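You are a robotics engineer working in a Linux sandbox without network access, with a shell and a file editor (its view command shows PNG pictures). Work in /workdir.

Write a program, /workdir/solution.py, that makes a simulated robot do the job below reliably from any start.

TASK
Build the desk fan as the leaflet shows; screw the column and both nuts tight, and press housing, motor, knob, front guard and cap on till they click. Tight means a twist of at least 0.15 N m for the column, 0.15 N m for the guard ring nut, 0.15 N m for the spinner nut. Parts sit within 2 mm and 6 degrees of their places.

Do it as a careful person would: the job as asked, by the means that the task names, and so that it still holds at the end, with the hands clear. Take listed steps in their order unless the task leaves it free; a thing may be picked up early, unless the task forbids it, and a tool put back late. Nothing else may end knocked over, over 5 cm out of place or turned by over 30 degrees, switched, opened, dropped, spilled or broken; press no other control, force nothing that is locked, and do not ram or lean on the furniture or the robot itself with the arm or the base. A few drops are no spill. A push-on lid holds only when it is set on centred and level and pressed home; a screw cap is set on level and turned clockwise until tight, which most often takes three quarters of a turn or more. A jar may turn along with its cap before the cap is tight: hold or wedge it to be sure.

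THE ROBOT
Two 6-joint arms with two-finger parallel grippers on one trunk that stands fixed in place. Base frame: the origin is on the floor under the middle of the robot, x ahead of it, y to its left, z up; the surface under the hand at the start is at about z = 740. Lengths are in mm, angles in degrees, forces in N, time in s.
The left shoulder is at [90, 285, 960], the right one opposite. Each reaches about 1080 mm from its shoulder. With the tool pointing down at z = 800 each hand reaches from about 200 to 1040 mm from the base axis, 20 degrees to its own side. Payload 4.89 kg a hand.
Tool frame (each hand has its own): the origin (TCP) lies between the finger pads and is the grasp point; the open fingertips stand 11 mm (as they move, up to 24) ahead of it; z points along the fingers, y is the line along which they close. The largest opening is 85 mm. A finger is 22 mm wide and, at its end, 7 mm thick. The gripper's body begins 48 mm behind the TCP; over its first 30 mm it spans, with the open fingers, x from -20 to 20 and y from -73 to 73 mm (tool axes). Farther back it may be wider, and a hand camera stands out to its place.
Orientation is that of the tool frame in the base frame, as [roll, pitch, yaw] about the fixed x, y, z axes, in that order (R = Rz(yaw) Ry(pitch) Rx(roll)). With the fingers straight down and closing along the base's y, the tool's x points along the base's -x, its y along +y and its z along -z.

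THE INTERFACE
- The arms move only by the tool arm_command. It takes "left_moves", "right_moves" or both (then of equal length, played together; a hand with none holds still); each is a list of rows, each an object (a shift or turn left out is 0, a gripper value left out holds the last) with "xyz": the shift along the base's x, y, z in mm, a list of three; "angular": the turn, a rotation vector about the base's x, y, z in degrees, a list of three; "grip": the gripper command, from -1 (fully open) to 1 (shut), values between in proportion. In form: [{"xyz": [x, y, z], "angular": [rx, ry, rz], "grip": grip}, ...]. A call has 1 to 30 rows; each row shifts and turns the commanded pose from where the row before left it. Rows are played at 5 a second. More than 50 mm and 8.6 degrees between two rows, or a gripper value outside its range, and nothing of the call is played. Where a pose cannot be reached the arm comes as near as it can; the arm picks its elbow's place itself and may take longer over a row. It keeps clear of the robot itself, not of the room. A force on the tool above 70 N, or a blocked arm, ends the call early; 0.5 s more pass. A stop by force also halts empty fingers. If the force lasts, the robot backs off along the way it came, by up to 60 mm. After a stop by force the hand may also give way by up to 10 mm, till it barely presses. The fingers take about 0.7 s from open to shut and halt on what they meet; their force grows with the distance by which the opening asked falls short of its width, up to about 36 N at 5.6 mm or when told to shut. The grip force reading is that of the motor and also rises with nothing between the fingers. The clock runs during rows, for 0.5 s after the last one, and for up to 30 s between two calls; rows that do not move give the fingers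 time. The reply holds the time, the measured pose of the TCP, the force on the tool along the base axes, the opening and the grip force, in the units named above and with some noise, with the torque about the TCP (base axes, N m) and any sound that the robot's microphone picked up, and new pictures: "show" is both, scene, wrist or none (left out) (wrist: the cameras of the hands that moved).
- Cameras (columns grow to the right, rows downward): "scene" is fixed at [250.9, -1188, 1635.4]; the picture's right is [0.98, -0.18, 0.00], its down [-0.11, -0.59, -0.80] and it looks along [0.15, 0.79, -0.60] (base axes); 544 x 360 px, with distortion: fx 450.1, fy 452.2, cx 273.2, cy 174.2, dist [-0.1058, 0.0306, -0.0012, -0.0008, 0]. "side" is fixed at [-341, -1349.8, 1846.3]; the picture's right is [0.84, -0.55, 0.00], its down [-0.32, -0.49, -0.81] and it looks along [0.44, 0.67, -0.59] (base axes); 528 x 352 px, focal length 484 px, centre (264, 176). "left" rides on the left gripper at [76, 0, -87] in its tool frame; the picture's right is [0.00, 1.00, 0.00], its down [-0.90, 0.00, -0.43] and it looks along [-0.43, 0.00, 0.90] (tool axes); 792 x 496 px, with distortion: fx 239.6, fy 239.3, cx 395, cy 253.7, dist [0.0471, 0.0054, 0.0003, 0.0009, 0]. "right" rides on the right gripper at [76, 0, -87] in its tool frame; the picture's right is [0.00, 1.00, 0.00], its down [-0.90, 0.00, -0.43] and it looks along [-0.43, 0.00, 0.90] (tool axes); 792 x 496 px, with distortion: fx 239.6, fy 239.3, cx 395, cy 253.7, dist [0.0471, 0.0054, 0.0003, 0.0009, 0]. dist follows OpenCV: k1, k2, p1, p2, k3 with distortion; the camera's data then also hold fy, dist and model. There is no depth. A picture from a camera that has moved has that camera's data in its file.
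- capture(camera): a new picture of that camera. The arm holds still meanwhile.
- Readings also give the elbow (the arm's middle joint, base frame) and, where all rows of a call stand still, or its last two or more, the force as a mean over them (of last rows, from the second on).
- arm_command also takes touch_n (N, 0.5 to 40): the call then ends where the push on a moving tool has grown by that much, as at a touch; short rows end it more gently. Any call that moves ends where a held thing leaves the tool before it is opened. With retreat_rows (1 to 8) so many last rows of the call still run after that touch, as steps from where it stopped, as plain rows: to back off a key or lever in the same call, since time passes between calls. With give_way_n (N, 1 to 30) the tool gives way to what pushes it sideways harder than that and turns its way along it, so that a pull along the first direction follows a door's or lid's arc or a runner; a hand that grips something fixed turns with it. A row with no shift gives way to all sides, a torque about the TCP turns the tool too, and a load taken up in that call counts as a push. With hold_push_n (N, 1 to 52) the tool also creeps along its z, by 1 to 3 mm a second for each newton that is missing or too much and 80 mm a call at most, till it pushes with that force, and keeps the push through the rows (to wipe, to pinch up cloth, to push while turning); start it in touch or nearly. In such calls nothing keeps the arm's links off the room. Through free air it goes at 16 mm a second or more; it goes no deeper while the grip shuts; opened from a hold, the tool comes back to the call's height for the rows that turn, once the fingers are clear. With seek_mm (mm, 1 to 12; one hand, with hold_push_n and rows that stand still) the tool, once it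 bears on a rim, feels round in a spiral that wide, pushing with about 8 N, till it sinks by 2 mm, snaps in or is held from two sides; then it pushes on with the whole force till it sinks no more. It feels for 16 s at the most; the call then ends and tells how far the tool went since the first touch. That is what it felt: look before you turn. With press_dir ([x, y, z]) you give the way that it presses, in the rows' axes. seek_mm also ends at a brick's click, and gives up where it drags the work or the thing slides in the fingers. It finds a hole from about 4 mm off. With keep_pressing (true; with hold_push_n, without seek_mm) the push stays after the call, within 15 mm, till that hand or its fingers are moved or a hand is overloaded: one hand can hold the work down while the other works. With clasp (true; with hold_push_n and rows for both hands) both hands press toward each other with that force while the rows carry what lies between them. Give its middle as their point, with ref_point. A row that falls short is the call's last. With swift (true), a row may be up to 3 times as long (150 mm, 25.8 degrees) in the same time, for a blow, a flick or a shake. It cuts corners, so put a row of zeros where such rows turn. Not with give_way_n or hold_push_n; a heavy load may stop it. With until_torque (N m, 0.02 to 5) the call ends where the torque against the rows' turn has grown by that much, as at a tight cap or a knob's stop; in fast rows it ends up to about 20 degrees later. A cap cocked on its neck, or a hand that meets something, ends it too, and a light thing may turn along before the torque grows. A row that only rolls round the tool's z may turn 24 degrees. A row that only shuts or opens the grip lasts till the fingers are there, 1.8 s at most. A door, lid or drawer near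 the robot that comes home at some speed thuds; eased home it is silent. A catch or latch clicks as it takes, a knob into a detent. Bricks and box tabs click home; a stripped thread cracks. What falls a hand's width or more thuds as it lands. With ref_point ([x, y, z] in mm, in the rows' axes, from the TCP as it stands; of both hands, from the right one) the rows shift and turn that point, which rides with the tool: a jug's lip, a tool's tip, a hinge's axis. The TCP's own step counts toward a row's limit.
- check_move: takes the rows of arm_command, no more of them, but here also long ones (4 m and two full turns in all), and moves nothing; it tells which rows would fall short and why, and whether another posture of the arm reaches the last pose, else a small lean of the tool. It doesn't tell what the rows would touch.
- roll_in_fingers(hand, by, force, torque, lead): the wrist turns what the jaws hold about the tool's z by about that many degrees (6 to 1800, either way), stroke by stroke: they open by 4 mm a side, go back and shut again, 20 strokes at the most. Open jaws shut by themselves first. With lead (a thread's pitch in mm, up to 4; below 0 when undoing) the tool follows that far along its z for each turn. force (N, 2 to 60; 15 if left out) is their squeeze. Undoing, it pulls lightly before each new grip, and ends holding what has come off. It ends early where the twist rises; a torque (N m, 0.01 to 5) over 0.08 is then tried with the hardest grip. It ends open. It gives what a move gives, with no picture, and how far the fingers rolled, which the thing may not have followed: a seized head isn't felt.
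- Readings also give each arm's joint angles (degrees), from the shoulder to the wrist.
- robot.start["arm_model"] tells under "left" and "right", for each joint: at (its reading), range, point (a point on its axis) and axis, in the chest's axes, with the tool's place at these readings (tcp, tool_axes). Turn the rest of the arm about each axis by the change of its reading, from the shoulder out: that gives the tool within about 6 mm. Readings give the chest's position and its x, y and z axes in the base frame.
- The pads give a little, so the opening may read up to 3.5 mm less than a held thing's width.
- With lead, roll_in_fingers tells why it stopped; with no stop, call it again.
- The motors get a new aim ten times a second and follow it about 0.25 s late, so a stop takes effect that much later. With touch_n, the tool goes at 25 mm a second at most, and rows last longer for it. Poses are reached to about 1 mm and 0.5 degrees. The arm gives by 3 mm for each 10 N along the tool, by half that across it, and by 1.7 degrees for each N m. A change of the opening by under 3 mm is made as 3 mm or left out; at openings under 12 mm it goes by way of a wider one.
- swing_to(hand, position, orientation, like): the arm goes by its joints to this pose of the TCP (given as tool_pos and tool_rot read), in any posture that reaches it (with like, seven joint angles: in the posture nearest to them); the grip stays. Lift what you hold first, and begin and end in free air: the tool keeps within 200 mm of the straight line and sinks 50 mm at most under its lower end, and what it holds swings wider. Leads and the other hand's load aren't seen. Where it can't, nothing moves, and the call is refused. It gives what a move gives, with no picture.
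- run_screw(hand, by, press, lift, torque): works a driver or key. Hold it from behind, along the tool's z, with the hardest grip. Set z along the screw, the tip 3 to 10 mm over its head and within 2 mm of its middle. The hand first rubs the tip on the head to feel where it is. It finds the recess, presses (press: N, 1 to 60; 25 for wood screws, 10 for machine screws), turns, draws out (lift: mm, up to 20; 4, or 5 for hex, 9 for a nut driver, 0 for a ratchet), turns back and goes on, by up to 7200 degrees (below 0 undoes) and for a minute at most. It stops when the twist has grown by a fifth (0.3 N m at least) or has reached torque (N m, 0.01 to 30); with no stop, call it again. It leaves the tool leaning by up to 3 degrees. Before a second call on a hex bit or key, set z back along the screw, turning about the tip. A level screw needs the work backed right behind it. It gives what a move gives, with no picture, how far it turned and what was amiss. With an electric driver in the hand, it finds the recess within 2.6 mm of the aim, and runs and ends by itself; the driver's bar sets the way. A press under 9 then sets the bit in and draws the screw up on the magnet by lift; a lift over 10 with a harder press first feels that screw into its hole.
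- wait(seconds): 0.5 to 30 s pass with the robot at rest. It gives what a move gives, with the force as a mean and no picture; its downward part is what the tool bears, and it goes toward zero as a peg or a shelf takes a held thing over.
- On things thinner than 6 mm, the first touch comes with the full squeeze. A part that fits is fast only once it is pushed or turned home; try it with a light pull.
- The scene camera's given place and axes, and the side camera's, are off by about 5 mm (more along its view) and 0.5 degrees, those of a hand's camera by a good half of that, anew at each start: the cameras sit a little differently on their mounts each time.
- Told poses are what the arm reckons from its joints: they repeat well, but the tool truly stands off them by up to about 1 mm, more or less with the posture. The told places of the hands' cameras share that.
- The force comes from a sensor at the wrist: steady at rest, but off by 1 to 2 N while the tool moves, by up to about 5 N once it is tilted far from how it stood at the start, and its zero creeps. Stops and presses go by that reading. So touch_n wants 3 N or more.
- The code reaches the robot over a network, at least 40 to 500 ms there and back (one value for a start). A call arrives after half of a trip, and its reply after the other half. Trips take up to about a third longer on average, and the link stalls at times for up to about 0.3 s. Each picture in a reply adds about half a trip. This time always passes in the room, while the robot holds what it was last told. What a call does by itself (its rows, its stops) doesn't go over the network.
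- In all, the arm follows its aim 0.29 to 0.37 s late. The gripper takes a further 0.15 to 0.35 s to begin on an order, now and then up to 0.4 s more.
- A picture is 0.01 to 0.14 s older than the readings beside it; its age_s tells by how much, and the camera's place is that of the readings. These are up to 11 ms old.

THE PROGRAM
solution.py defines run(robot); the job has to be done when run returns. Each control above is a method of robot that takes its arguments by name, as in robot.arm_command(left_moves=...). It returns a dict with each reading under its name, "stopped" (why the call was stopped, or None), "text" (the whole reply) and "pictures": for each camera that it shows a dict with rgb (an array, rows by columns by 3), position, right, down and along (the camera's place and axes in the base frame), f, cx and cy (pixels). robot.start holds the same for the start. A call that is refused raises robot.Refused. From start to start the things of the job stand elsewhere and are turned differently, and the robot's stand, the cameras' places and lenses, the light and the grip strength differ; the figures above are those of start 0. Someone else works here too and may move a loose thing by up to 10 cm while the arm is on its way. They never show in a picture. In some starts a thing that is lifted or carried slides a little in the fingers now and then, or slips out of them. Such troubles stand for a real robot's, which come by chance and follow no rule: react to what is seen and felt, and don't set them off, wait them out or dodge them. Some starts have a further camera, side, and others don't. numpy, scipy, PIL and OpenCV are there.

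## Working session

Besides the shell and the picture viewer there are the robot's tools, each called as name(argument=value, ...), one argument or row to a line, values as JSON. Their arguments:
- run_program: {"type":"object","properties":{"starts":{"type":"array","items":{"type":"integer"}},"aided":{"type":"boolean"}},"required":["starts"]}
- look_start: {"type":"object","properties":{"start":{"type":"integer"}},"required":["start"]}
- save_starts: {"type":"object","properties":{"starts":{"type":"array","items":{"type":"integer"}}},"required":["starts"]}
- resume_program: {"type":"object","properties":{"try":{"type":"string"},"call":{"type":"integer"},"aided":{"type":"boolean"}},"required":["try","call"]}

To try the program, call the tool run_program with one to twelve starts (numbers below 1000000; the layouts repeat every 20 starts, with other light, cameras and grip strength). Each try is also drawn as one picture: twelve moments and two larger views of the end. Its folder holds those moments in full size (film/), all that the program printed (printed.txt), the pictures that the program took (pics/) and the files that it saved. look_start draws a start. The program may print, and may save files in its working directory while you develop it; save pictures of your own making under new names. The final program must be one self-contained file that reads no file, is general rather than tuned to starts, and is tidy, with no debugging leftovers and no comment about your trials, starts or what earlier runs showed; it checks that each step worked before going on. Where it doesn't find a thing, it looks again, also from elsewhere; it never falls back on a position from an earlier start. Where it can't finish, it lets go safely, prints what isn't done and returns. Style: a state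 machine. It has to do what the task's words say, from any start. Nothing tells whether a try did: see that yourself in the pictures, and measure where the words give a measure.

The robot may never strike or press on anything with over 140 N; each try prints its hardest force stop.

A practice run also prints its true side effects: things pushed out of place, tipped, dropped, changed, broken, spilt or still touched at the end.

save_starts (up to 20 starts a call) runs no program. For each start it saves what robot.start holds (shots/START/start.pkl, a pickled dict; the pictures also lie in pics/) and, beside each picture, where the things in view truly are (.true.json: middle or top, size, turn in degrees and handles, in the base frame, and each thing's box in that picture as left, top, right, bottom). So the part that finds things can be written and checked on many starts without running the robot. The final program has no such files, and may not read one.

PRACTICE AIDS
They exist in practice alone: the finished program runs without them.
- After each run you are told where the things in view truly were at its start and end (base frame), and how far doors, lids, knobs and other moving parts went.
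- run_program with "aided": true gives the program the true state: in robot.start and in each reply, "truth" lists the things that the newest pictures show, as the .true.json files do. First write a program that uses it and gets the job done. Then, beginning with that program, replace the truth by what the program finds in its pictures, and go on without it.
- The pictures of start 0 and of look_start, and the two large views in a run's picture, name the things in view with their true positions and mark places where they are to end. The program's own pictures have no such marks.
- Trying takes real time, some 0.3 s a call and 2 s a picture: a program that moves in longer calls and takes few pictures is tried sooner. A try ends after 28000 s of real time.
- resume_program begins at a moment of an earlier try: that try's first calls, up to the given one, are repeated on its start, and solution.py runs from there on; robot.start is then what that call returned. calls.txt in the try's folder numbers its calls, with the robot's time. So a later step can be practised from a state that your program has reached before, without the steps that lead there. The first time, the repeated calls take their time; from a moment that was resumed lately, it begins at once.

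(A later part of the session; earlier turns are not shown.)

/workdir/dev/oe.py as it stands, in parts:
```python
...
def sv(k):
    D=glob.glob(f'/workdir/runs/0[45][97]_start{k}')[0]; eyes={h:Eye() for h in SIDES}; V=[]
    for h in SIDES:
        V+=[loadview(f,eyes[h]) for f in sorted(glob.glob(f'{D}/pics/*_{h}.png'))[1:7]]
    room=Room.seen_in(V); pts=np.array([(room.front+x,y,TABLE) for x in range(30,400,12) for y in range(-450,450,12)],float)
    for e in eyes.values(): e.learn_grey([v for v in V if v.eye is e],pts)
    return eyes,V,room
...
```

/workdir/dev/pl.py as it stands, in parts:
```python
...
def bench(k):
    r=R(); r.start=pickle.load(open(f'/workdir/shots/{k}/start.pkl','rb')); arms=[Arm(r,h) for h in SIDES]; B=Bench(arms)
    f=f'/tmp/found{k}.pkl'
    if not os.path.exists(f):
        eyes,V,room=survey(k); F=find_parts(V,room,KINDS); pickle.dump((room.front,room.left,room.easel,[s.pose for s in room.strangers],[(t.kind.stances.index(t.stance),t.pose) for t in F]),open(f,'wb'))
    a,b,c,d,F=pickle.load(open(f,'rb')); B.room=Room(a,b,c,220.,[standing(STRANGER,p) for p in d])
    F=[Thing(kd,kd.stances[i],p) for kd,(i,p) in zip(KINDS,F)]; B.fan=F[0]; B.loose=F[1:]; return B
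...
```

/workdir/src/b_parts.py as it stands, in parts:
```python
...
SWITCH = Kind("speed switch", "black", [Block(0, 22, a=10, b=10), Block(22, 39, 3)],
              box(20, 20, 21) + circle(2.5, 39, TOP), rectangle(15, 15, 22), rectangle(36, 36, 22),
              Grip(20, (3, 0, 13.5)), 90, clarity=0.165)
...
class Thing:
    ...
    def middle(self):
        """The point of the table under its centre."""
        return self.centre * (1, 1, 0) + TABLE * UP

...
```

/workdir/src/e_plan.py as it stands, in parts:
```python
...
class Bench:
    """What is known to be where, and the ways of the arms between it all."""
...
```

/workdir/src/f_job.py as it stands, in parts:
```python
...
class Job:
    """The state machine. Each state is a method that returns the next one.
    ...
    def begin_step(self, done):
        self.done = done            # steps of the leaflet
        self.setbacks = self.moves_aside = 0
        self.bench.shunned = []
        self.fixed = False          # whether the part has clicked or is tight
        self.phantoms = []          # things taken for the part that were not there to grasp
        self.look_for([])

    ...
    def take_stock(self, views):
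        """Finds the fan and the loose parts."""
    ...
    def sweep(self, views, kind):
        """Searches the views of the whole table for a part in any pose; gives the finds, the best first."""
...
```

View /tmp/m.png

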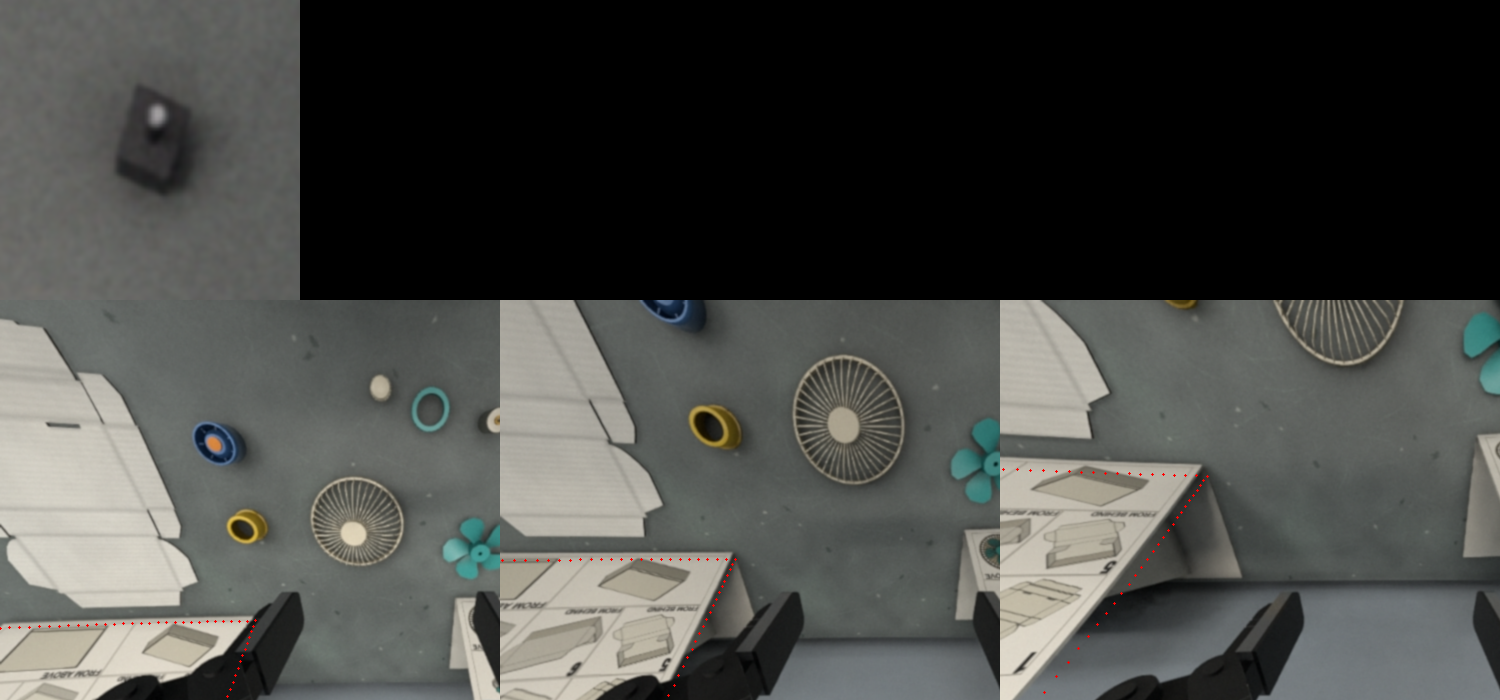

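```bash
cd /workdir && sed -n 2130,2384p solution.py; sed -n 620,693p solution.py
```

```text
        thing = next((thing for thing in bench.loose if thing.kind is self.step.kind), None)
        if thing is None:
            return self.look_for([])
        if thing.stands:
            thing = bench.in_the_way(thing, self.step) or bench.soon_overhung(self.step) or thing
        self.chosen = thing
        if thing.stands or thing.studied:
            return self.prepare
        bench.loose.remove(thing)
        return self.look_for([thing.centre], thing.kind)

    def prepare(self):
        """Works out which arm takes the chosen part, and how."""
        bench, step, thing = self.bench, self.step, self.chosen
        rise, twist, arms = self.rise_in_seat(thing), self.twist_in_seat(thing), self.arms_for(thing.middle)
        is_home = rise is not None and rise < 2 and (step.kind is not COVER or abs(twist) < self.TWIST)
        if is_home and (self.fixed or step.fixing == "lay"):
            bench.loose.remove(thing)
            return self.advance
        if self.moves_aside > 7:
            self.moves_aside = 4
            raise Setback(f"the {thing.kind.name} does not come to stand within reach")
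        self.plan = None
        if rise is not None:
            thing.pose = self.seat.raised(rise).spun(twist)
            self.plan = next(bench.plans_in_seat(thing, self.seat, arms), None)
        self.plan = self.plan or self.first_plan(thing, arms)
        return self.drag if self.plan is None else self.inspect if thing.stands else self.pick

    def drag(self):
        """Draws a part that cannot be taken as it lies away from what is in the way."""
        thing, top = self.chosen, self.chosen.hull()[:, 2].max()
        arm, tool, shift = next(self.bench.drags(thing, self.arms_for(thing.middle)), (None,) * 3)
        if arm is None or thing.hull()[:, 2].min() > TABLE + 40 or (thing.studied and thing.score < Finder.LIKELY):
            raise Setback(f"the {thing.kind.name} cannot be taken as it lies")
        self.moves_aside += 1
        self.make_room_for(arm)
        arm.open(0)
        self.travel(arm, [tool.raised(12)], [self.bench.fan] if thing.overlaps(self.bench.fan) else [])
        arm.feel([tool.raised(TABLE + 2 - top)], 3, 3.5)
        arm.follow([arm.pose.shifted(shift)], 3, hold_push_n=4, press_dir=[0, 0, -1])
        arm.follow([tool.shifted(shift).raised(20)], 10)
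        self.bench.loose.remove(thing)
        return self.look_for([thing.centre + shift / 2], thing.kind)

    def inspect(self):
        """Measures the fan and the part with the hand that is to join them."""
        arm, thing = self.plan.arm, self.plan.thing
        self.make_room_for(arm)
        arm.open(self.plan.gap)
        if self.fan_seen_by is not arm and not self.plan.aside:
            self.bench.fan, self.fan_seen_by = self.examine_fan(arm, yaw_of(self.plan.put)), arm
        thing.pose = self.examine(arm, thing, yaw_of(self.plan.pick))[0].pose
        plan = self.first_plan(thing, [arm])
        if plan is None:
            self.moves_aside += 1
            return self.choose
        self.plan = plan
        return self.pick

    def pick(self):
        """Takes the part, and checks its width between the fingers."""
        plan, arm = self.plan, self.plan.arm
        self.make_room_for(arm)
        if abs(arm.gap - plan.gap) > 2:
            arm.open(plan.gap)
        approach = plan.pick.axes[:, 2]
        depth = ((plan.pick.at - plan.thing.hull()) @ approach).max() + tip_ahead(plan.load.width)
        hover = backed_off(plan.pick, min(depth + 14, 70))
        self.travel(arm, [hover], [self.bench.fan] if plan.thing.overlaps(self.bench.fan) else [])
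        arm.settle(hover, 0.6)
        if arm.feel([plan.pick], 5, 5):
            arm.follow([backed_off(arm.pose, 2)])
            if length(arm.pose.at - plan.pick.at) > 4.5:
                raise Setback(f"the fingers met something on the way to the {plan.thing.kind.name}")
        arm.shut_on(plan.load)
        slack = arm.pose.local(plan.thing.pose.at) - plan.load.held.at
        plan.load.held = plan.load.held.shifted(slack * (1, 0, 1))
        self.bench.loose.remove(plan.thing)
        self.fixed = False
        if plan.aside:
            return self.move_aside
        self.gripped = arm.look()
        return self.insert if plan.in_seat else self.carry

    def move_aside(self):
        """Stands the part where it can be taken from straight above, or turns it nearer to that."""
        self.moves_aside += 1
        return self.set_down(self.plan.arm, self.plan.aside)

    def carry(self):
        """Brings the part over its seat, and checks the hold and the fan's place there."""
        plan, arm, step, fan_checked = self.plan, self.plan.arm, self.step, False
        for _ in range(4):
            plan.put = self.bench.seat_for(arm, plan.load, step, plan.put)
            if plan.put is None:
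                raise Setback(f"the seat of the {step.kind.name} is out of reach")
            self.travel(arm, [plan.put.raised(step.entry - step.home + 5)], [self.bench.fan])
            view, fan = arm.look(), self.bench.fan
            twist = twist_between(self.gripped, view) if step.kind is COVER else 0
            if abs(twist) > 0.8 * self.TWIST:
                plan.load.held = plan.load.held @ upright(0, 0, 0, twist)
                continue
            fit = fit_outline([view], fan.kind.outline, fan.pose)
            if fan_checked or fit.in_sight < 0.1 or (fit.support > 0.5 and length(fit.pose.at - fan.pose.at) < 2.5):
                break
            found, fan_checked = self.examine_fan(arm, yaw_of(plan.put)), True
            if length(found.middle - fan.middle) > 1.2:
                self.bench.fan = found
        else:
            raise Setback(f"the {step.kind.name} keeps turning in the fingers")
        return self.insert

    def insert(self):
        """Lowers the part into its seat, feeling for the way in where it catches."""
        plan, arm, step = self.plan, self.plan.arm, self.step
        arm.clicked, yielding = False, step.kind is REAR_GUARD
        start = plan.put.raised(self.height_of_load() - step.home)
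        if plan.in_seat:
            arm.follow([start])
        arm.settle(start)
        for seek in (0, 4, 0, 5, None):
            if not arm.feel([arm.pose.raised(step.start - self.height_of_load() - (2 if yielding else 7))], 3, 4):
                if not yielding:
                    raise Setback(f"the {step.kind.name} meets nothing in its seat")
            early = self.height_of_load() - step.start
            view = arm.look() if early > 3 else None
            if view and step.kind is COVER and abs(twist_between(self.gripped, view)) > self.TWIST:
                raise Setback("the cover has turned in the fingers")
            if view is None or slide_between(self.gripped, view) > max(early - 4, 2.5):
                plan.load.held = plan.load.held.raised(max(early, 0))
                if step.fixing == "screw" and early > 2:
                    self.wind_back()
                return {"lay": self.release, "click": self.press, "screw": self.screw}[step.fixing]
            if seek is not None and yielding:
                ring = [arm.pose.shifted((2 + seek / 4) * turn_z(angle)[0]) for angle in range(0, 361, 30)]
                arm.follow(ring + [arm.pose])
            elif seek is not None:
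                arm.send([{}] * 4, hold_push_n=8, **({"seek_mm": seek} if seek else {}))
                arm.unload()
        raise Setback(f"the {step.kind.name} does not go into its seat")

    def press(self):
        """Presses harder and harder till the part clicks, or else holds under a pull."""
        arm = self.plan.arm
        for force in (18, 28, 38):
            if not arm.clicked:
                arm.send([{}] * 6, hold_push_n=force)
        if not arm.clicked and not self.is_fast(arm):
            raise Setback(f"the {self.step.kind.name} does not click")
        return self.release

    def screw(self):
        """Runs the thread down till it bears."""
        for _ in range(16):
            if self.bench.free_turn(self.plan.arm, -1) < 120:
                self.wind_back()
            if self.turn_on(10, 8, 0.13) and self.height_of_load() < self.step.home + 2:
                return self.tighten
        raise Setback(f"the {self.step.kind.name} does not run down its thread")

    def tighten(self):
        """Turns on with a fresh grip till the twist, in N m, is safely above what counts as tight."""
        for torque in (0.24, 0.24, 0.2, 0.2):
            self.wind_back()
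            if self.turn_on(4, 14, torque):
                return self.release
        raise Setback(f"the {self.step.kind.name} does not get tight")

    def release(self):
        """Lets go of the fitted part and rises from it."""
        arm = self.plan.arm
        self.fixed = True
        arm.unload()
        arm.open(arm.load.width + (6 if self.step.kind is WEIGHT else 10))
        arm.follow([arm.pose.raised(30)], 12)
        return self.verify

    def verify(self):
        """Looks whether the fan shows the part in its seat."""
        arm, bench, seated = self.plan.arm, self.bench, Thing(self.step.kind, self.seat)
        bench.loose.append(seated)
        try:
            fan, view = self.examine(arm, Thing(fan_after(self.done + 1), bench.fan.pose), yaw_of(arm.pose))
        finally:
            bench.loose.remove(seated)
        if (colour_share(view, seated, seated.kind.filled) < 0.3
                or fit_outline([view], fan.kind.outline, fan.pose, (1.5,)).support < 0.68):
            raise Setback(f"the {seated.kind.name} does not show in its seat")
        if seated.kind is COVER and abs(wrap(fan.yaw - bench.fan.yaw)) > self.TWIST:
            raise Setback("the cover sits turned against the base")
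        bench.fan.pose, self.fan_seen_by = fan.pose, arm
        return self.advance

    def advance(self):
        """Counts the part as one with the fan, and turns to the next step."""
        self.bench.fan = Thing(fan_after(self.done + 1), self.bench.fan.pose)
        self.begin_step(self.done + 1)
        return self.choose

    def recover(self):
        """Frees the hands, and starts to look for the part."""
        reply = self.robot.wait(seconds=1.5)
        for arm in self.arms:
            arm.read(reply)
        if not self.calibrated:
            return self.set_up
        plan, bench, self.fan_seen_by = self.plan, self.bench, None
        if plan is None:
            return self.look_for([])
        arm, part = plan.arm, Thing(plan.load.kind, plan.arm.pose @ plan.load.held)
        if plan.thing in bench.loose:
            part = plan.thing
            bench.loose.remove(part)
            bench.shunned.append(plan.pick)
            if part.studied and part.score < Finder.SURE and self.setbacks % 3 == 0:
                self.phantoms.append(part)
        over_fan = length(part.middle - bench.fan.middle) < 75
        in_fan = over_fan and not plan.aside and self.height_of_load() < self.step.entry
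        if arm.load and not (in_fan and self.step.fixing != "lay" and self.is_fast(arm)):
            if in_fan:
                arm.follow([arm.pose.raised(self.step.entry + 8 - self.height_of_load())], 8)
            aside = bench.spot_for(arm, arm.load, plan.aside.pose.axes[2] if plan.aside else UP, arm.pose)
            if aside is None:
                raise Setback(f"there is no place for the {arm.load.kind.name}")
            return self.set_down(arm, aside)
        arm.unload()
        arm.open(max(plan.load.width + 8, arm.gap))
        if arm.pose.at[2] < self.SURVEY_HEIGHT:
            arm.follow([backed_off(arm.pose, 40)], 10)
        leads = [part.middle + 15 * UP]
        if part.kind is self.step.kind and (self.fixed or length(part.middle - bench.fan.middle) < 130):
            leads.insert(0 if over_fan or self.fixed else 1, self.seat.at + 15 * UP)
            rises = np.linspace(0, self.step.entry - self.step.home + part.kind.reach / 2, 3)
            bench.suspects = [Thing(part.kind, self.seat.raised(rise)) for rise in rises]
        return self.look_for(leads, part.kind)

    def finish(self):
        """Lets go, takes the hands clear and tells what is not done."""
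        for arm in self.arms:
            try:
                if arm.load:
                    arm.feel([arm.pose.raised(TABLE - arm.pose.at[2])], 4, 4)
                    arm.open(arm.gap + 12)
                self.park(arm)
            except (Setback, self.robot.Refused) as setback:
                print(f"the {arm.side} hand stays where it is: {setback}")
        missing = [kind.name for kind in KINDS[self.done:]]
        print("not fitted: " + ", ".join(missing) if missing else "the fan is built")


def run(robot):
    Job(robot).run()


            steepness = offset[..., 2] ** 2 / (offset ** 2).sum(-1)
            pixels = cv2.resize(view.project(points).astype(np.float32), size)
            weight = view.shows(pixels) * cv2.resize(ramp(steepness, 0.3, 0.9).astype(np.float32) ** 2, size)
            if weight.any():
                x, y, wide, high = cv2.boundingRect((weight > 0).astype(np.uint8))
                window = np.s_[y:y + high, x:x + wide]
                yield window, view.tones(pixels[window]), weight[window]

    def layer(self, z, name):
        """The mean tones, a colour, or the edges (by twice their direction) on the plane z."""
        if (z, "tones") not in self.layers:
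            total = np.full(self.grid.shape[:2], 1e-3, np.float32)
            sums = np.zeros(self.grid.shape[:2] + (5,), np.float32)
            for window, tones, weight in self.warped(z):
                weight = cv2.erode(weight, np.ones((5, 5), np.uint8), borderValue=0)
                sums[window] += np.dstack([tones, *edges_of(tones)]) * weight[..., None]
                total[window] += weight
            mean = sums / total[..., None]
            self.layers.update({(z, "tones"): mean[..., :3], (z, "known"): total > 0.05,
                                (z, "cos"): mean[..., 3].copy(), (z, "sin"): mean[..., 4].copy(),
                                (z, "edge"): np.hypot(mean[..., 3], mean[..., 4])})
        if (z, name) not in self.layers:
            self.layers[z, name] = colour_of(self.layers[z, "tones"], name).astype(np.float32)
        return self.layers[z, name]

    def mean(self, name, points, cells, factors=None):
        """For each cell, the mean of a layer over the points when they are centred there."""
        factors = np.ones(len(points)) if factors is None else factors
        offsets = np.round(points[:, :2] / self.cell).astype(int) @ (1, self.grid.shape[1])
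        levels = np.round(points[:, 2] / 4) * 4
        sums = np.zeros(len(cells), np.float32)
        for z, first in product(np.unique(levels), range(0, len(cells), BATCH)):
            batch = slice(first, first + BATCH)
            values = self.layer(z, name).take(offsets[levels == z, None] + cells[batch], mode="clip")
            sums[batch] += np.float32(factors[levels == z]) @ values
        return sums / len(points)

    def colour_match(self, kind, stance, poses, cells):
        filled, empty = (np.vstack([pose.place(points)[k % len(poses)::len(poses)] for k, pose in enumerate(poses)])
                         for points in (stance.filled, stance.empty))
        match = self.mean(kind.colour, filled, cells)
        return match if kind.colour == "grey" else match - self.mean(kind.colour, empty, cells)

    def edge_match(self, outline, cells):
        """How well edges run along the outline on both of its sides."""
        twice = 2 * np.arctan2(outline.tangents[:, 1], outline.tangents[:, 0])
        side = np.cross(outline.tangents, UP)
        side = np.sign((side * (outline.points - outline.points.mean(0))).sum(1)) * (side @ (0.8, 0.6, 0)) > 0
        halves = [-(self.mean("cos", outline.points[half], cells, np.cos(twice[half]))
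                    + self.mean("sin", outline.points[half], cells, np.sin(twice[half]))) for half in (side, ~side)]
        return np.sqrt(np.maximum(halves, 0).prod(0))

    def candidates(self, kind, stance, allowed, count=4):
        """The most likely places of a part in one stance, among the allowed cells."""
        outline = stance.outline.only(stance.outline.roles != FOOT)
        span = np.linalg.norm(stance.rest.place(outline.points)[:, :2], axis=1).max()
        turns = max(1, int(stance.period / np.clip(np.degrees(1.6 * self.cell / span), 4, 10)))
        poses = [upright(0, 0, TABLE, yaw) @ stance.rest for yaw in np.arange(turns) * stance.period / turns]
        cells = np.flatnonzero(allowed)
        if turns > 1:
            spread = np.vstack([pose.place(outline.points)[k::turns] for k, pose in enumerate(poses)])
            rough = self.colour_match(kind, stance, poses, cells) * self.mean("edge", spread, cells)
            cells = cells[np.argsort(-rough)[:200000 // turns]]
        scores = np.array([np.maximum(self.colour_match(kind, stance, [pose], cells), 0)
                           * self.edge_match(outline.placed(pose), cells) for pose in poses])
        spots, best, found = self.grid.reshape(-1, 2)[cells], scores.max(0), []
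        while len(found) < count and best.max(initial=0) > 0.03:
            k = np.argmax(best)
            found.append(Thing(kind, poses[np.argmax(scores[:, k])].shifted([*spots[k], 0]), float(best[k])))
            best = best * (np.linalg.norm(spots - spots[k], axis=1) > max(0.6 * span, 14))
        return found


@dataclass
```

```bash
cd /workdir && sed -n 841,1178p solution.py
```

```text
@dataclass
class Fit:
    pose: Pose
    support: float          # the share of the outline in sight that lies on an edge
    in_sight: float         # the share of the outline that is in sight


def fit_outline(views, outline, pose, reaches=(5, 3, 1.5), eye=None, starts=None):
    """Shifts and turns a pose on the level till the outline lies on the pictures' edges.

    The outline's size may give a little. With eye, the mount of that camera is corrected too;
    starts then tells where each view shows the outline.
    """
    middle = outline.points.mean(0)
    give = 0.005 + 0.4 / np.abs(outline.points - middle)[:, :2].max()
    doubt = np.array([20, 20, 5, 1e-4, 3, 3, 7, 0.35, 0.35, 0.35] if eye else [20, 20, 5, give])
    change = np.r_[np.zeros(4), eye.mount if eye else []]

    def moved(values):
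        if eye:
            eye.mount = values[4:]
        return pose.shifted([*values[:2], 0]).spun(values[2])

    def grown(points, values):
        return points + values[3] * (points - middle)

    def misfit(values):
        now = moved(values)
        return np.concatenate([((view.project(now.place(grown(points, values))) - pixels) * normals).sum(1)
                               for view, points, pixels, normals, _ in marks])

    for reach in reaches:
        marks = []
        sized = Outline(grown(outline.points, change), outline.tangents, outline.roles)
        for view, start in zip(views, starts or [moved(change)] * len(views)):
            seen, *found = view.snap(sized.placed(start), reach)
            marks.append([view, outline.points[seen]] + [values[seen] for values in found])
        starts = None
        contrast = np.concatenate([mark[4] for mark in marks])
        for _ in range(5):
            errors = misfit(change)
            slopes = np.array([(misfit(change + step) - errors) / 0.001 for step in 0.001 * np.eye(len(change))])
            weights = ramp(contrast, 0.02, 0.15) / (1 + (errors / (0.35 * reach)) ** 2)
            change = change - np.linalg.solve((slopes * weights) @ slopes.T + np.diag(doubt ** -2.0),
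                                              (slopes * weights) @ errors + change / doubt ** 2)
    on_edge = (np.abs(misfit(change)) < 1.0) & (contrast > 0.05)
    return Fit(moved(change), on_edge.sum() / max(len(on_edge), 10),
               len(on_edge) / len(views) / (outline.roles != FOOT).sum())


def colour_share(view, thing, marks):
    """How much of the thing's colour the picture shows at these marks of the thing."""
    pixels = view.project(thing.pose.place(marks.points))
    seen = view.shows(pixels)
    return colour_of(view.tones(pixels), thing.kind.colour)[seen].sum() / max(seen.sum(), 1)


def locate(view, thing, within=14.0):
    """An upright thing as a close picture shows it near the place where it is expected, or None."""
    kind, margin = thing.kind, thing.kind.reach + within + 16
    chart = Map([view], thing.middle[:2] - margin, thing.middle[:2] + margin, 1.5)
    near = np.linalg.norm(chart.grid - thing.middle[:2], axis=-1) < within
    best = None
    for guess in [thing] + chart.candidates(kind, kind.stances[0], near, 1):
        fit = fit_outline([view], kind.outline, guess.pose)
        found = Thing(kind, fit.pose)
        filled, empty = (colour_share(view, found, marks) for marks in (kind.filled, kind.empty))
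        found.score = fit.support + filled - empty * (kind.colour != "grey")
        if fit.support > 0.45 and fit.in_sight > 0.2 and filled > 0.3 and (not best or found.score > best.score + 0.05):
            best = found
    return best


# ---------------------------------------------------------------- a part that lies anyhow

CUBE_TURNS = Rotation.create_group("O").as_matrix()
FLIP = turn([0, 180, 0])


def spread_ways(count):
    """Unit vectors, evenly over the sphere."""
    z, angle = 1 - (2 * np.arange(count) + 1) / count, np.arange(count) * np.pi * (3 - 5 ** 0.5)
    return np.c_[np.sqrt(1 - z * z) * np.cos(angle), np.sqrt(1 - z * z) * np.sin(angle), z]


def drawn(weights, count):
    """So many indices, spread by their weights, in an order of which each start is spread too."""
    sums = np.cumsum(weights, dtype=float)
    return np.searchsorted(sums, (np.arange(count) * (5 ** 0.5 - 1) / 2 + 0.3) % 1 * sums[-1])


@lru_cache(maxsize=2)
class Looks:
    """For each way from which a part may be seen: points on its edges, within it and beside it."""

    WAYS = spread_ways(220)
    COUNT = 160

    def __init__(self, kind):
        solid = [block for block in kind.blocks if block.solid]
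        lines = joined([block.lines() for block in solid] + list(kind.holes))
        normals = unit(lines.points * (1, 1, 0)) * (lines.roles == WALL)[:, None]
        within = np.vstack([block.grown(-2.5).lines().points for block in solid
                            if block.high - block.low > 6 and block.a + block.radius > 5])
        beside = np.vstack([block.grown(4.5).lines().points for block in solid])
        self.flesh = within[drawn(np.ones(len(within)), 40)]
        if not kind.tumbles:
            within, beside = kind.filled.points, kind.empty.points
            self.flesh = joined(circle((block.radius + (block.inner or 0.4 * block.radius)) / 2,
                                       (block.low + block.high) / 2, count=16) for block in kind.blocks).points
        steps = np.geomspace(1.5, 2 * kind.reach + kind.height, 24)[:, None, None]
        rows = []
        for way in self.WAYS:
            shown = np.linalg.norm(np.cross(lines.tangents, way), axis=1)
            shown *= np.abs(normals @ unit(way * (1, 1, 0))) < 0.13
            shown[shown > 0] *= kind.distance(lines.points[shown > 0] + steps * way, True).min(0) > -0.5
            free = kind.distance(beside + np.vstack([steps, -steps]) * way, not kind.tumbles).min(0) > 2
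            edges = drawn(shown, self.COUNT)
            rows.append((lines.points[edges], lines.tangents[edges], within[drawn(np.ones(len(within)), self.COUNT)],
                         beside[drawn(free + 1e-6, self.COUNT)], shown.sum()))
        self.edges, self.tangents, self.within, self.beside, self.amount = (np.float32(column) for column in zip(*rows))
        self.amount /= self.amount.mean()


class Sight:
    """A view, turned toward a spot and freed of distortion, with the depth of what is known to be there."""

    FOCUS, HALF = 240.0, 210
    BLURS = (3.0, 1.7, 0.7)

    def __init__(self, view, spot, kind, things):
        self.kind, eye = kind, view.camera().at
        along = unit(spot - eye)
        right = unit(np.cross(view.camera().axes[:, 1], along))
        self.camera = Pose(eye, np.c_[right, np.cross(along, right), along])
        steps = (np.arange(2 * self.HALF) - self.HALF) / self.FOCUS
        rays = np.dstack([*np.meshgrid(steps, steps), np.ones((len(steps),) * 2)]) @ self.camera.axes.T
        pixels = view.project(eye + 200 * rays)
        tones, shows = view.tones(pixels), cv2.erode(view.shows(pixels).astype(np.uint8), np.ones((5, 5), np.uint8))
        depths = cv2.resize(self.depths(rays[1::3, 1::3], things), shows.shape, interpolation=cv2.INTER_NEAREST)
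        depths = cv2.dilate(depths, np.ones((3, 3), np.uint8)) * shows
        colour, edges = colour_of(tones, kind.colour).astype(np.float32), np.dstack(edges_of(tones)) * shows[..., None]
        self.maps = [np.dstack([cv2.GaussianBlur(edges, (0, 0), blur) * np.hypot(1, blur / 1.1),
                                cv2.GaussianBlur(colour, (0, 0), blur), depths]).astype(np.float32)
                     for blur in self.BLURS]
        self.hints = cv2.GaussianBlur(np.linalg.norm(edges, axis=-1) * colour, (0, 0), 0.7 * kind.reach)

    def depths(self, rays, things):
        """How far each ray goes till it meets the table or one of the things."""
        eye, stretch = self.camera.at, np.linalg.norm(rays, axis=-1)
        depths = (eye[2] - TABLE) / np.maximum(-rays[..., 2], 0.05)
        for thing in things:
            near = np.linalg.norm(np.cross(rays, thing.centre - eye), axis=-1) / stretch < thing.kind.girth
            depth = max(length(thing.centre - eye) - thing.kind.girth, 20) / stretch[near]
            for _ in range(30):
                gap = thing.kind.distance(thing.pose.local(eye + depth[:, None] * rays[near]), True)
                depth = np.minimum(depth + gap / stretch[near], 2000)
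            depths[near] = np.minimum(depths[near], np.where(gap < 1.5, depth, np.inf))
        return depths.astype(np.float32)

    def sample(self, source, local):
        pixels = (local[..., :2] * (self.FOCUS / np.maximum(local[..., 2:], 1)) + self.HALF).astype(np.float32)
        return cv2.remap(source, pixels, None, cv2.INTER_LINEAR)

    def evidence(self, poses, level, count):
        """For each pose: the edge, the colour within and the colour beside, each as a sum and what it could be."""
        looks, maps = Looks(self.kind), self.maps[level]
        poses = Pose(np.float32(self.camera.local(poses.at)), np.float32(self.camera.axes.T @ poses.axes))
        ways = np.argmax(-(poses.place_each(self.kind.centre[None]) @ poses.axes)[:, 0] @ looks.WAYS.T, axis=1)
        local = poses.place_each(looks.edges[ways, :count])
        tangents = looks.tangents[ways, :count] @ poses.axes.swapaxes(1, 2)
        x, y = np.moveaxis(tangents[..., :2] - local[..., :2] * (tangents[..., 2:] / local[..., 2:]), -1, 0)
        cos, sin, _, depth = np.moveaxis(self.sample(maps, local), -1, 0)
        seen = (local[..., 2] < depth + 3) * looks.amount[ways, None]
        edge = np.clip(((y * y - x * x) * cos - 2 * x * y * sin) / (x * x + y * y + 1e-6), -0.15, 0.7)
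        sums = [(edge * seen).mean(1), seen.mean(1)]
        for points, slack in ((looks.within, 0), (looks.beside, 20)):
            local = poses.place_each(points[ways, :count // 2])
            _, _, colour, depth = np.moveaxis(self.sample(maps, local), -1, 0)
            seen = local[..., 2] < depth + slack
            sums += [(colour * seen).mean(1), seen.mean(1)]
        return np.array(sums)


def turned_about(poses, pivot, turns):
    """The poses, each turned about a point of its own."""
    axes = turns @ poses.axes
    return Pose(poses.at + (poses.axes - axes) @ pivot, axes)


class Finder:
    """Searches views of a spot for a part in any pose: on the table, on other things or in its seat."""

    RANGE = 115.0
    SURE, LIKELY, POSSIBLE = 0.68, 0.5, 0.33    # scores; a part in plain sight has about 1
    LIKE_THE_FAN = 0.48                         # what an empty seat may score for a part of its own colour
    HALF_HIDDEN = 0.25                          # what a part in its seat scores less

    def __init__(self, views, kind, spot, room, things):
        self.kind, self.spot, self.dice = kind, spot, np.random.default_rng(0)
        self.things = [thing for thing in things
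                       if length((thing.centre - spot)[:2]) < 2 * self.RANGE and thing.kind is not STRANGER]
        self.relief = Relief(room, self.things)
        self.sights = [Sight(view, spot, kind, self.things) for view in views]

    def likeness(self, poses, level, count):
        """How well the views show the part at each of the poses."""
        sums = np.hstack([np.mean([sight.evidence(batch, level, count) for sight in self.sights], 0)
                          for batch in poses.batches()])
        within, beside = sums[2::2] / (sums[3::2] + 0.02)
        colour = within * (1 - 0.5 * beside * (self.kind.colour != "grey"))
        return np.maximum(sums[0], 0) / (sums[1] + 0.8) * colour / self.kind.clarity

    def guesses(self, count):
        """Poses in which the part may have come to rest."""
        kind, dice = self.kind, self.dice
        places = (self.spot + dice.uniform(-self.RANGE, self.RANGE, (30000, 3))) * (1, 1, 0)
        places[:, 2] = TABLE + 12 + (dice.random(len(places)) < 0.6) * (self.relief.under(places) - TABLE)
        hints = sum(sight.sample(sight.hints, sight.camera.local(places)[None])[0] for sight in self.sights)
        places = places[drawn(np.minimum(hints, np.percentile(hints, 99)) ** 2 + 1e-9, count)]
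        tilts = dice.normal(0, 50 if kind.tumbles else 16, (count, 3)) * (1, 1, 0) * (dice.random((count, 1)) < 0.55)
        spins = dice.uniform(0, 360, (count, 1)) * UP
        axes = (Rotation.from_rotvec(tilts, degrees=True) * Rotation.from_rotvec(spins, degrees=True)).as_matrix()
        axes = np.float32(axes @ dice.choice(CUBE_TURNS if kind.tumbles else [np.eye(3), np.eye(3), FLIP], count))
        poses = Pose(np.float32((places - axes @ kind.centre) * (1, 1, 0)), axes)
        hull, rests = np.float32(kind.hull[drawn(np.ones(len(kind.hull)), 48)]), []
        for points in (batch.place_each(hull) for batch in poses.batches()):
            rests.append(np.c_[TABLE - points[..., 2].min(1), (self.relief.under(points) - points[..., 2]).max(1)])
        on_table, on_things = np.vstack(rests).T
        return poses.shifted(np.where(places[:, 2] > TABLE + 12, on_things, on_table)[:, None] * UP)

    def refined(self, poses, level, count, steps, tries, free=(1, 1, 1, 1, 1, 1), floor=TABLE - 1):
        """The poses, each moved by chance steps to where the part shows best, and their scores.

        free tells which shifts and turns are tried.
        """
        kind, scores, rows = self.kind, self.likeness(poses, level, count), np.arange(len(poses.at))
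        for step in steps:
            shape = (2, len(rows) * tries)
            shifts, turns = step * self.dice.normal(size=(*shape, 3)) * (self.dice.random((*shape, 1)) < 0.7)
            turns = Rotation.from_rotvec(turns * free[3:] * 1.5 / kind.girth).as_matrix()
            tried = turned_about(poses[rows.repeat(tries)], kind.centre, turns).shifted(shifts * free[:3])
            sunk = floor - tried.at[:, 2] - (tried.axes[:, 2] @ kind.hull.T).min(1)
            tried = tried.shifted(np.maximum(sunk, 0)[:, None] * UP)
            results = self.likeness(tried, level, count)
            best = rows * tries + results.reshape(-1, tries).argmax(1)
            better = results[best] > scores
            poses.at[better], poses.axes[better] = tried.at[best[better]], tried.axes[best[better]]
            scores = np.maximum(scores, results[best])
        flesh = poses.place_each(Looks(kind).flesh)
        for thing in self.things:
            scores *= (1 - (thing.kind.distance(thing.pose.local(flesh), kind.tumbles) < 0).mean(1)) ** 3
        return poses, scores

    def distinct(self, poses, scores, count):
        """So many of the best poses, all different and not all in one place."""
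        order = np.argsort(-scores)[:8000]
        marks = self.kind.centre + 15 * np.array([(0, 0, 0), UP, (0, bool(self.kind.period), 0)])
        ends = poses[order].place_each(marks)
        chosen, scores = [], scores[order] + 1e-6
        while scores.any() and len(chosen) < count:
            best = np.argmax(scores)
            gaps = np.linalg.norm(ends - ends[best], axis=-1)
            scores = scores * (gaps.max(1) > 5) * 0.3 ** ((gaps[:, 0] < 35) / count)
            chosen.append(order[best])
        return poses[chosen]

    def try_seats(self, seats):
        """The part as it shows best close to each of the poses, of which the first is the lowest."""
        poses, free, floor = row_of(seats), (0.6, 0.6, 1, 0.5, 0.5, 1), seats[0].at[2] - 2.5
        poses, _ = self.refined(poses, 1, 64, (1.5, 1, 1), 12, free, floor)
        poses, _ = self.refined(poses, 2, 160, (1, 0.7, 0.7, 0.5, 0.3), 24, free, floor)
        least = self.LIKE_THE_FAN if self.kind.colour in ("beige", "brown") else self.POSSIBLE
        return [Thing(self.kind, poses[k], score + self.HALF_HIDDEN, True)
                for k, score in enumerate(self.likeness(poses, 2, 160)) if score > least]

    def shows_cap_reversed(self, pose):
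        """Whether the cap's hollow, told by the edges inside its rim, is at the other end than this pose has it."""
        votes = 0.0
        for sight in self.sights:
            facing = unit(pose.local(sight.camera.at) - CAP.centre)[2]
            local = sight.camera.local(pose.place(circle(16.7, 12 * (facing > 0)).points))
            cos, sin, _, depth = sight.sample(sight.maps[2], local[None])[0].T
            edges = np.hypot(cos, sin)[local[:, 2] < depth]
            if abs(facing) > 0.5 and len(edges):
                votes += np.sign(facing) * len(edges) * (min(edges.mean(), 0.24) - 0.12)
        return votes > 0

    def find(self):
        """The part where it shows best, or None."""
        kind, poses = self.kind, self.guesses(90000)
        poses = self.distinct(poses, self.likeness(poses, 0, 24), 400)
        poses = self.distinct(*self.refined(poses, 0, 32, (3, 3, 2, 2), 12), 80)
        poses = self.distinct(*self.refined(poses, 1, 64, (2, 2, 1.5, 1, 1), 16), 10)
        body = (kind.blocks[0].low + kind.blocks[0].high) / 2 * UP
        rolls = CUBE_TURNS if kind.tumbles else [FLIP, *map(turn_z, range(0, 360, 8))]
        twins = [turned_about(pose, body, pose.axes @ roll @ pose.axes.T) for pose in poses[:3] for roll in rolls]
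        poses = self.distinct(*self.refined(row_of([*poses, *twins]), 1, 64, (1.5, 1, 1), 12), 14)
        poses, scores = self.refined(poses, 2, 160, (1, 1, 0.7, 0.7, 0.7, 0.5, 0.5, 0.3, 0.3), 30)
        thing = Thing(kind, poses[np.argmax(scores)], scores.max(), True)
        if (kind.reversible and thing.tilt > 90) or (kind is CAP and self.shows_cap_reversed(thing.pose)):
            thing.pose = thing.pose @ Pose(2 * kind.centre, FLIP)
        if thing.tilt < 12 and thing.pose.at[2] < TABLE + 4:
            poses, scores = self.refined(row_of([upright(*thing.middle, thing.yaw)]), 2, 160, (1, 0.5, 0.3), 40,
                                         (1, 1, 0, 0, 0, 1))
            if scores[0] > 0.85 * thing.score:
                thing.pose = poses[0]
        return thing if thing.score > self.POSSIBLE else None


def slide_between(before, after):
    """How far the held part has slid along the fingers, by how its edges have moved between two views."""
    kind, held, looks = before.load.kind, before.load.held, Looks(before.load.kind)
    edges = looks.edges[np.argmax(looks.WAYS @ unit(held.local(CAMERA_IN_TOOL) - kind.centre))]
    points = held.place(edges.repeat(16, 0) + np.random.default_rng(0).uniform(-1.5, 1.5, (16 * len(edges), 3)))
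    slides = np.arange(-2, 10, 0.4)
    first, second = (view.sample(view.project(view.tool.place(points + moves[:, None, None] * UP)),
                                 view.edges_beside_fingers())
                     for view, moves in ((before, np.zeros(1)), (after, slides)))
    return slides[np.argmax((second * first * np.linalg.norm(first, axis=-1, keepdims=True)).sum((1, 2)))]


def twist_between(before, after):
    """How far the held cover has turned, by where its hole shows darkest against the lid in two views."""
    angles, found = np.arange(-20, 20, 0.25), []
    for view, slide in ((before, 0), (after, slide_between(before, after))):
        poses = row_of(view.tool @ view.load.held.raised(slide) @ upright(0, 0, 0, angle) for angle in angles)
        lid, hole = (view.tones(view.project(poses.place_each(circle(radius, 20, y=-36, count=24).points))).mean((1, 2))
                     for radius in (5, 3.2))
        found.append(angles[np.argmax(lid - hole)])
    return found[1] - found[0]


# ---------------------------------------------------------------- the arms

class Setback(Exception):
    """Something did not go as it was meant to."""
```

```bash
cd /workdir/dev && cat > oe3.py <<'EOF'
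from oe import *
def job_for(k):
    eyes,V,room=sv(k)
    j=Job.__new__(Job); j.bench=Bench([]); j.bench.room=room; j.calibrated=False; j.fan_is_lost=False; j.begin_step(0); j.take_stock(V)
    return j,V
if __name__=='__main__':
  for k in map(int,sys.argv[1:]):
    j,V=job_for(k)
    print(k,[(t.kind.name,t.middle.round()[:2].tolist(),round(t.score,2)) for t in j.bench.loose if t.score<0.25])
    sw=next(t for t in j.bench.loose if t.kind is SWITCH); j.bench.loose.remove(sw)
    print('  stock',sw.middle.round(),round(sw.score,2),[(t.middle.round()[:2].tolist(),round(t.score,2)) for t in j.sweep(V,SWITCH)[:5]],flush=True)
EOF
python3 oe3.py 215 200
```

```text
215 [('speed switch', [272.0, 362.0], 0.12)]
  stock [272. 362. 740.] 0.12 [([880.0, -635.0], np.float64(0.62)), ([280.0, 359.0], np.float64(0.58)), ([649.0, 205.0], np.float64(0.41)), ([674.0, -81.0], np.float64(0.37)), ([589.0, 576.0], np.float64(0.35))]
200 [('speed switch', [346.0, 251.0], 0.22), ('motor', [294.0, -167.0], 0.1)]
  stock [346. 251. 740.] 0.22 [([340.0, 248.0], np.float64(0.6)), ([861.0, -638.0], np.float64(0.53)), ([619.0, 587.0], np.float64(0.41)), ([750.0, 230.0], np.float64(0.4)), ([759.0, 236.0], np.float64(0.39))]
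```

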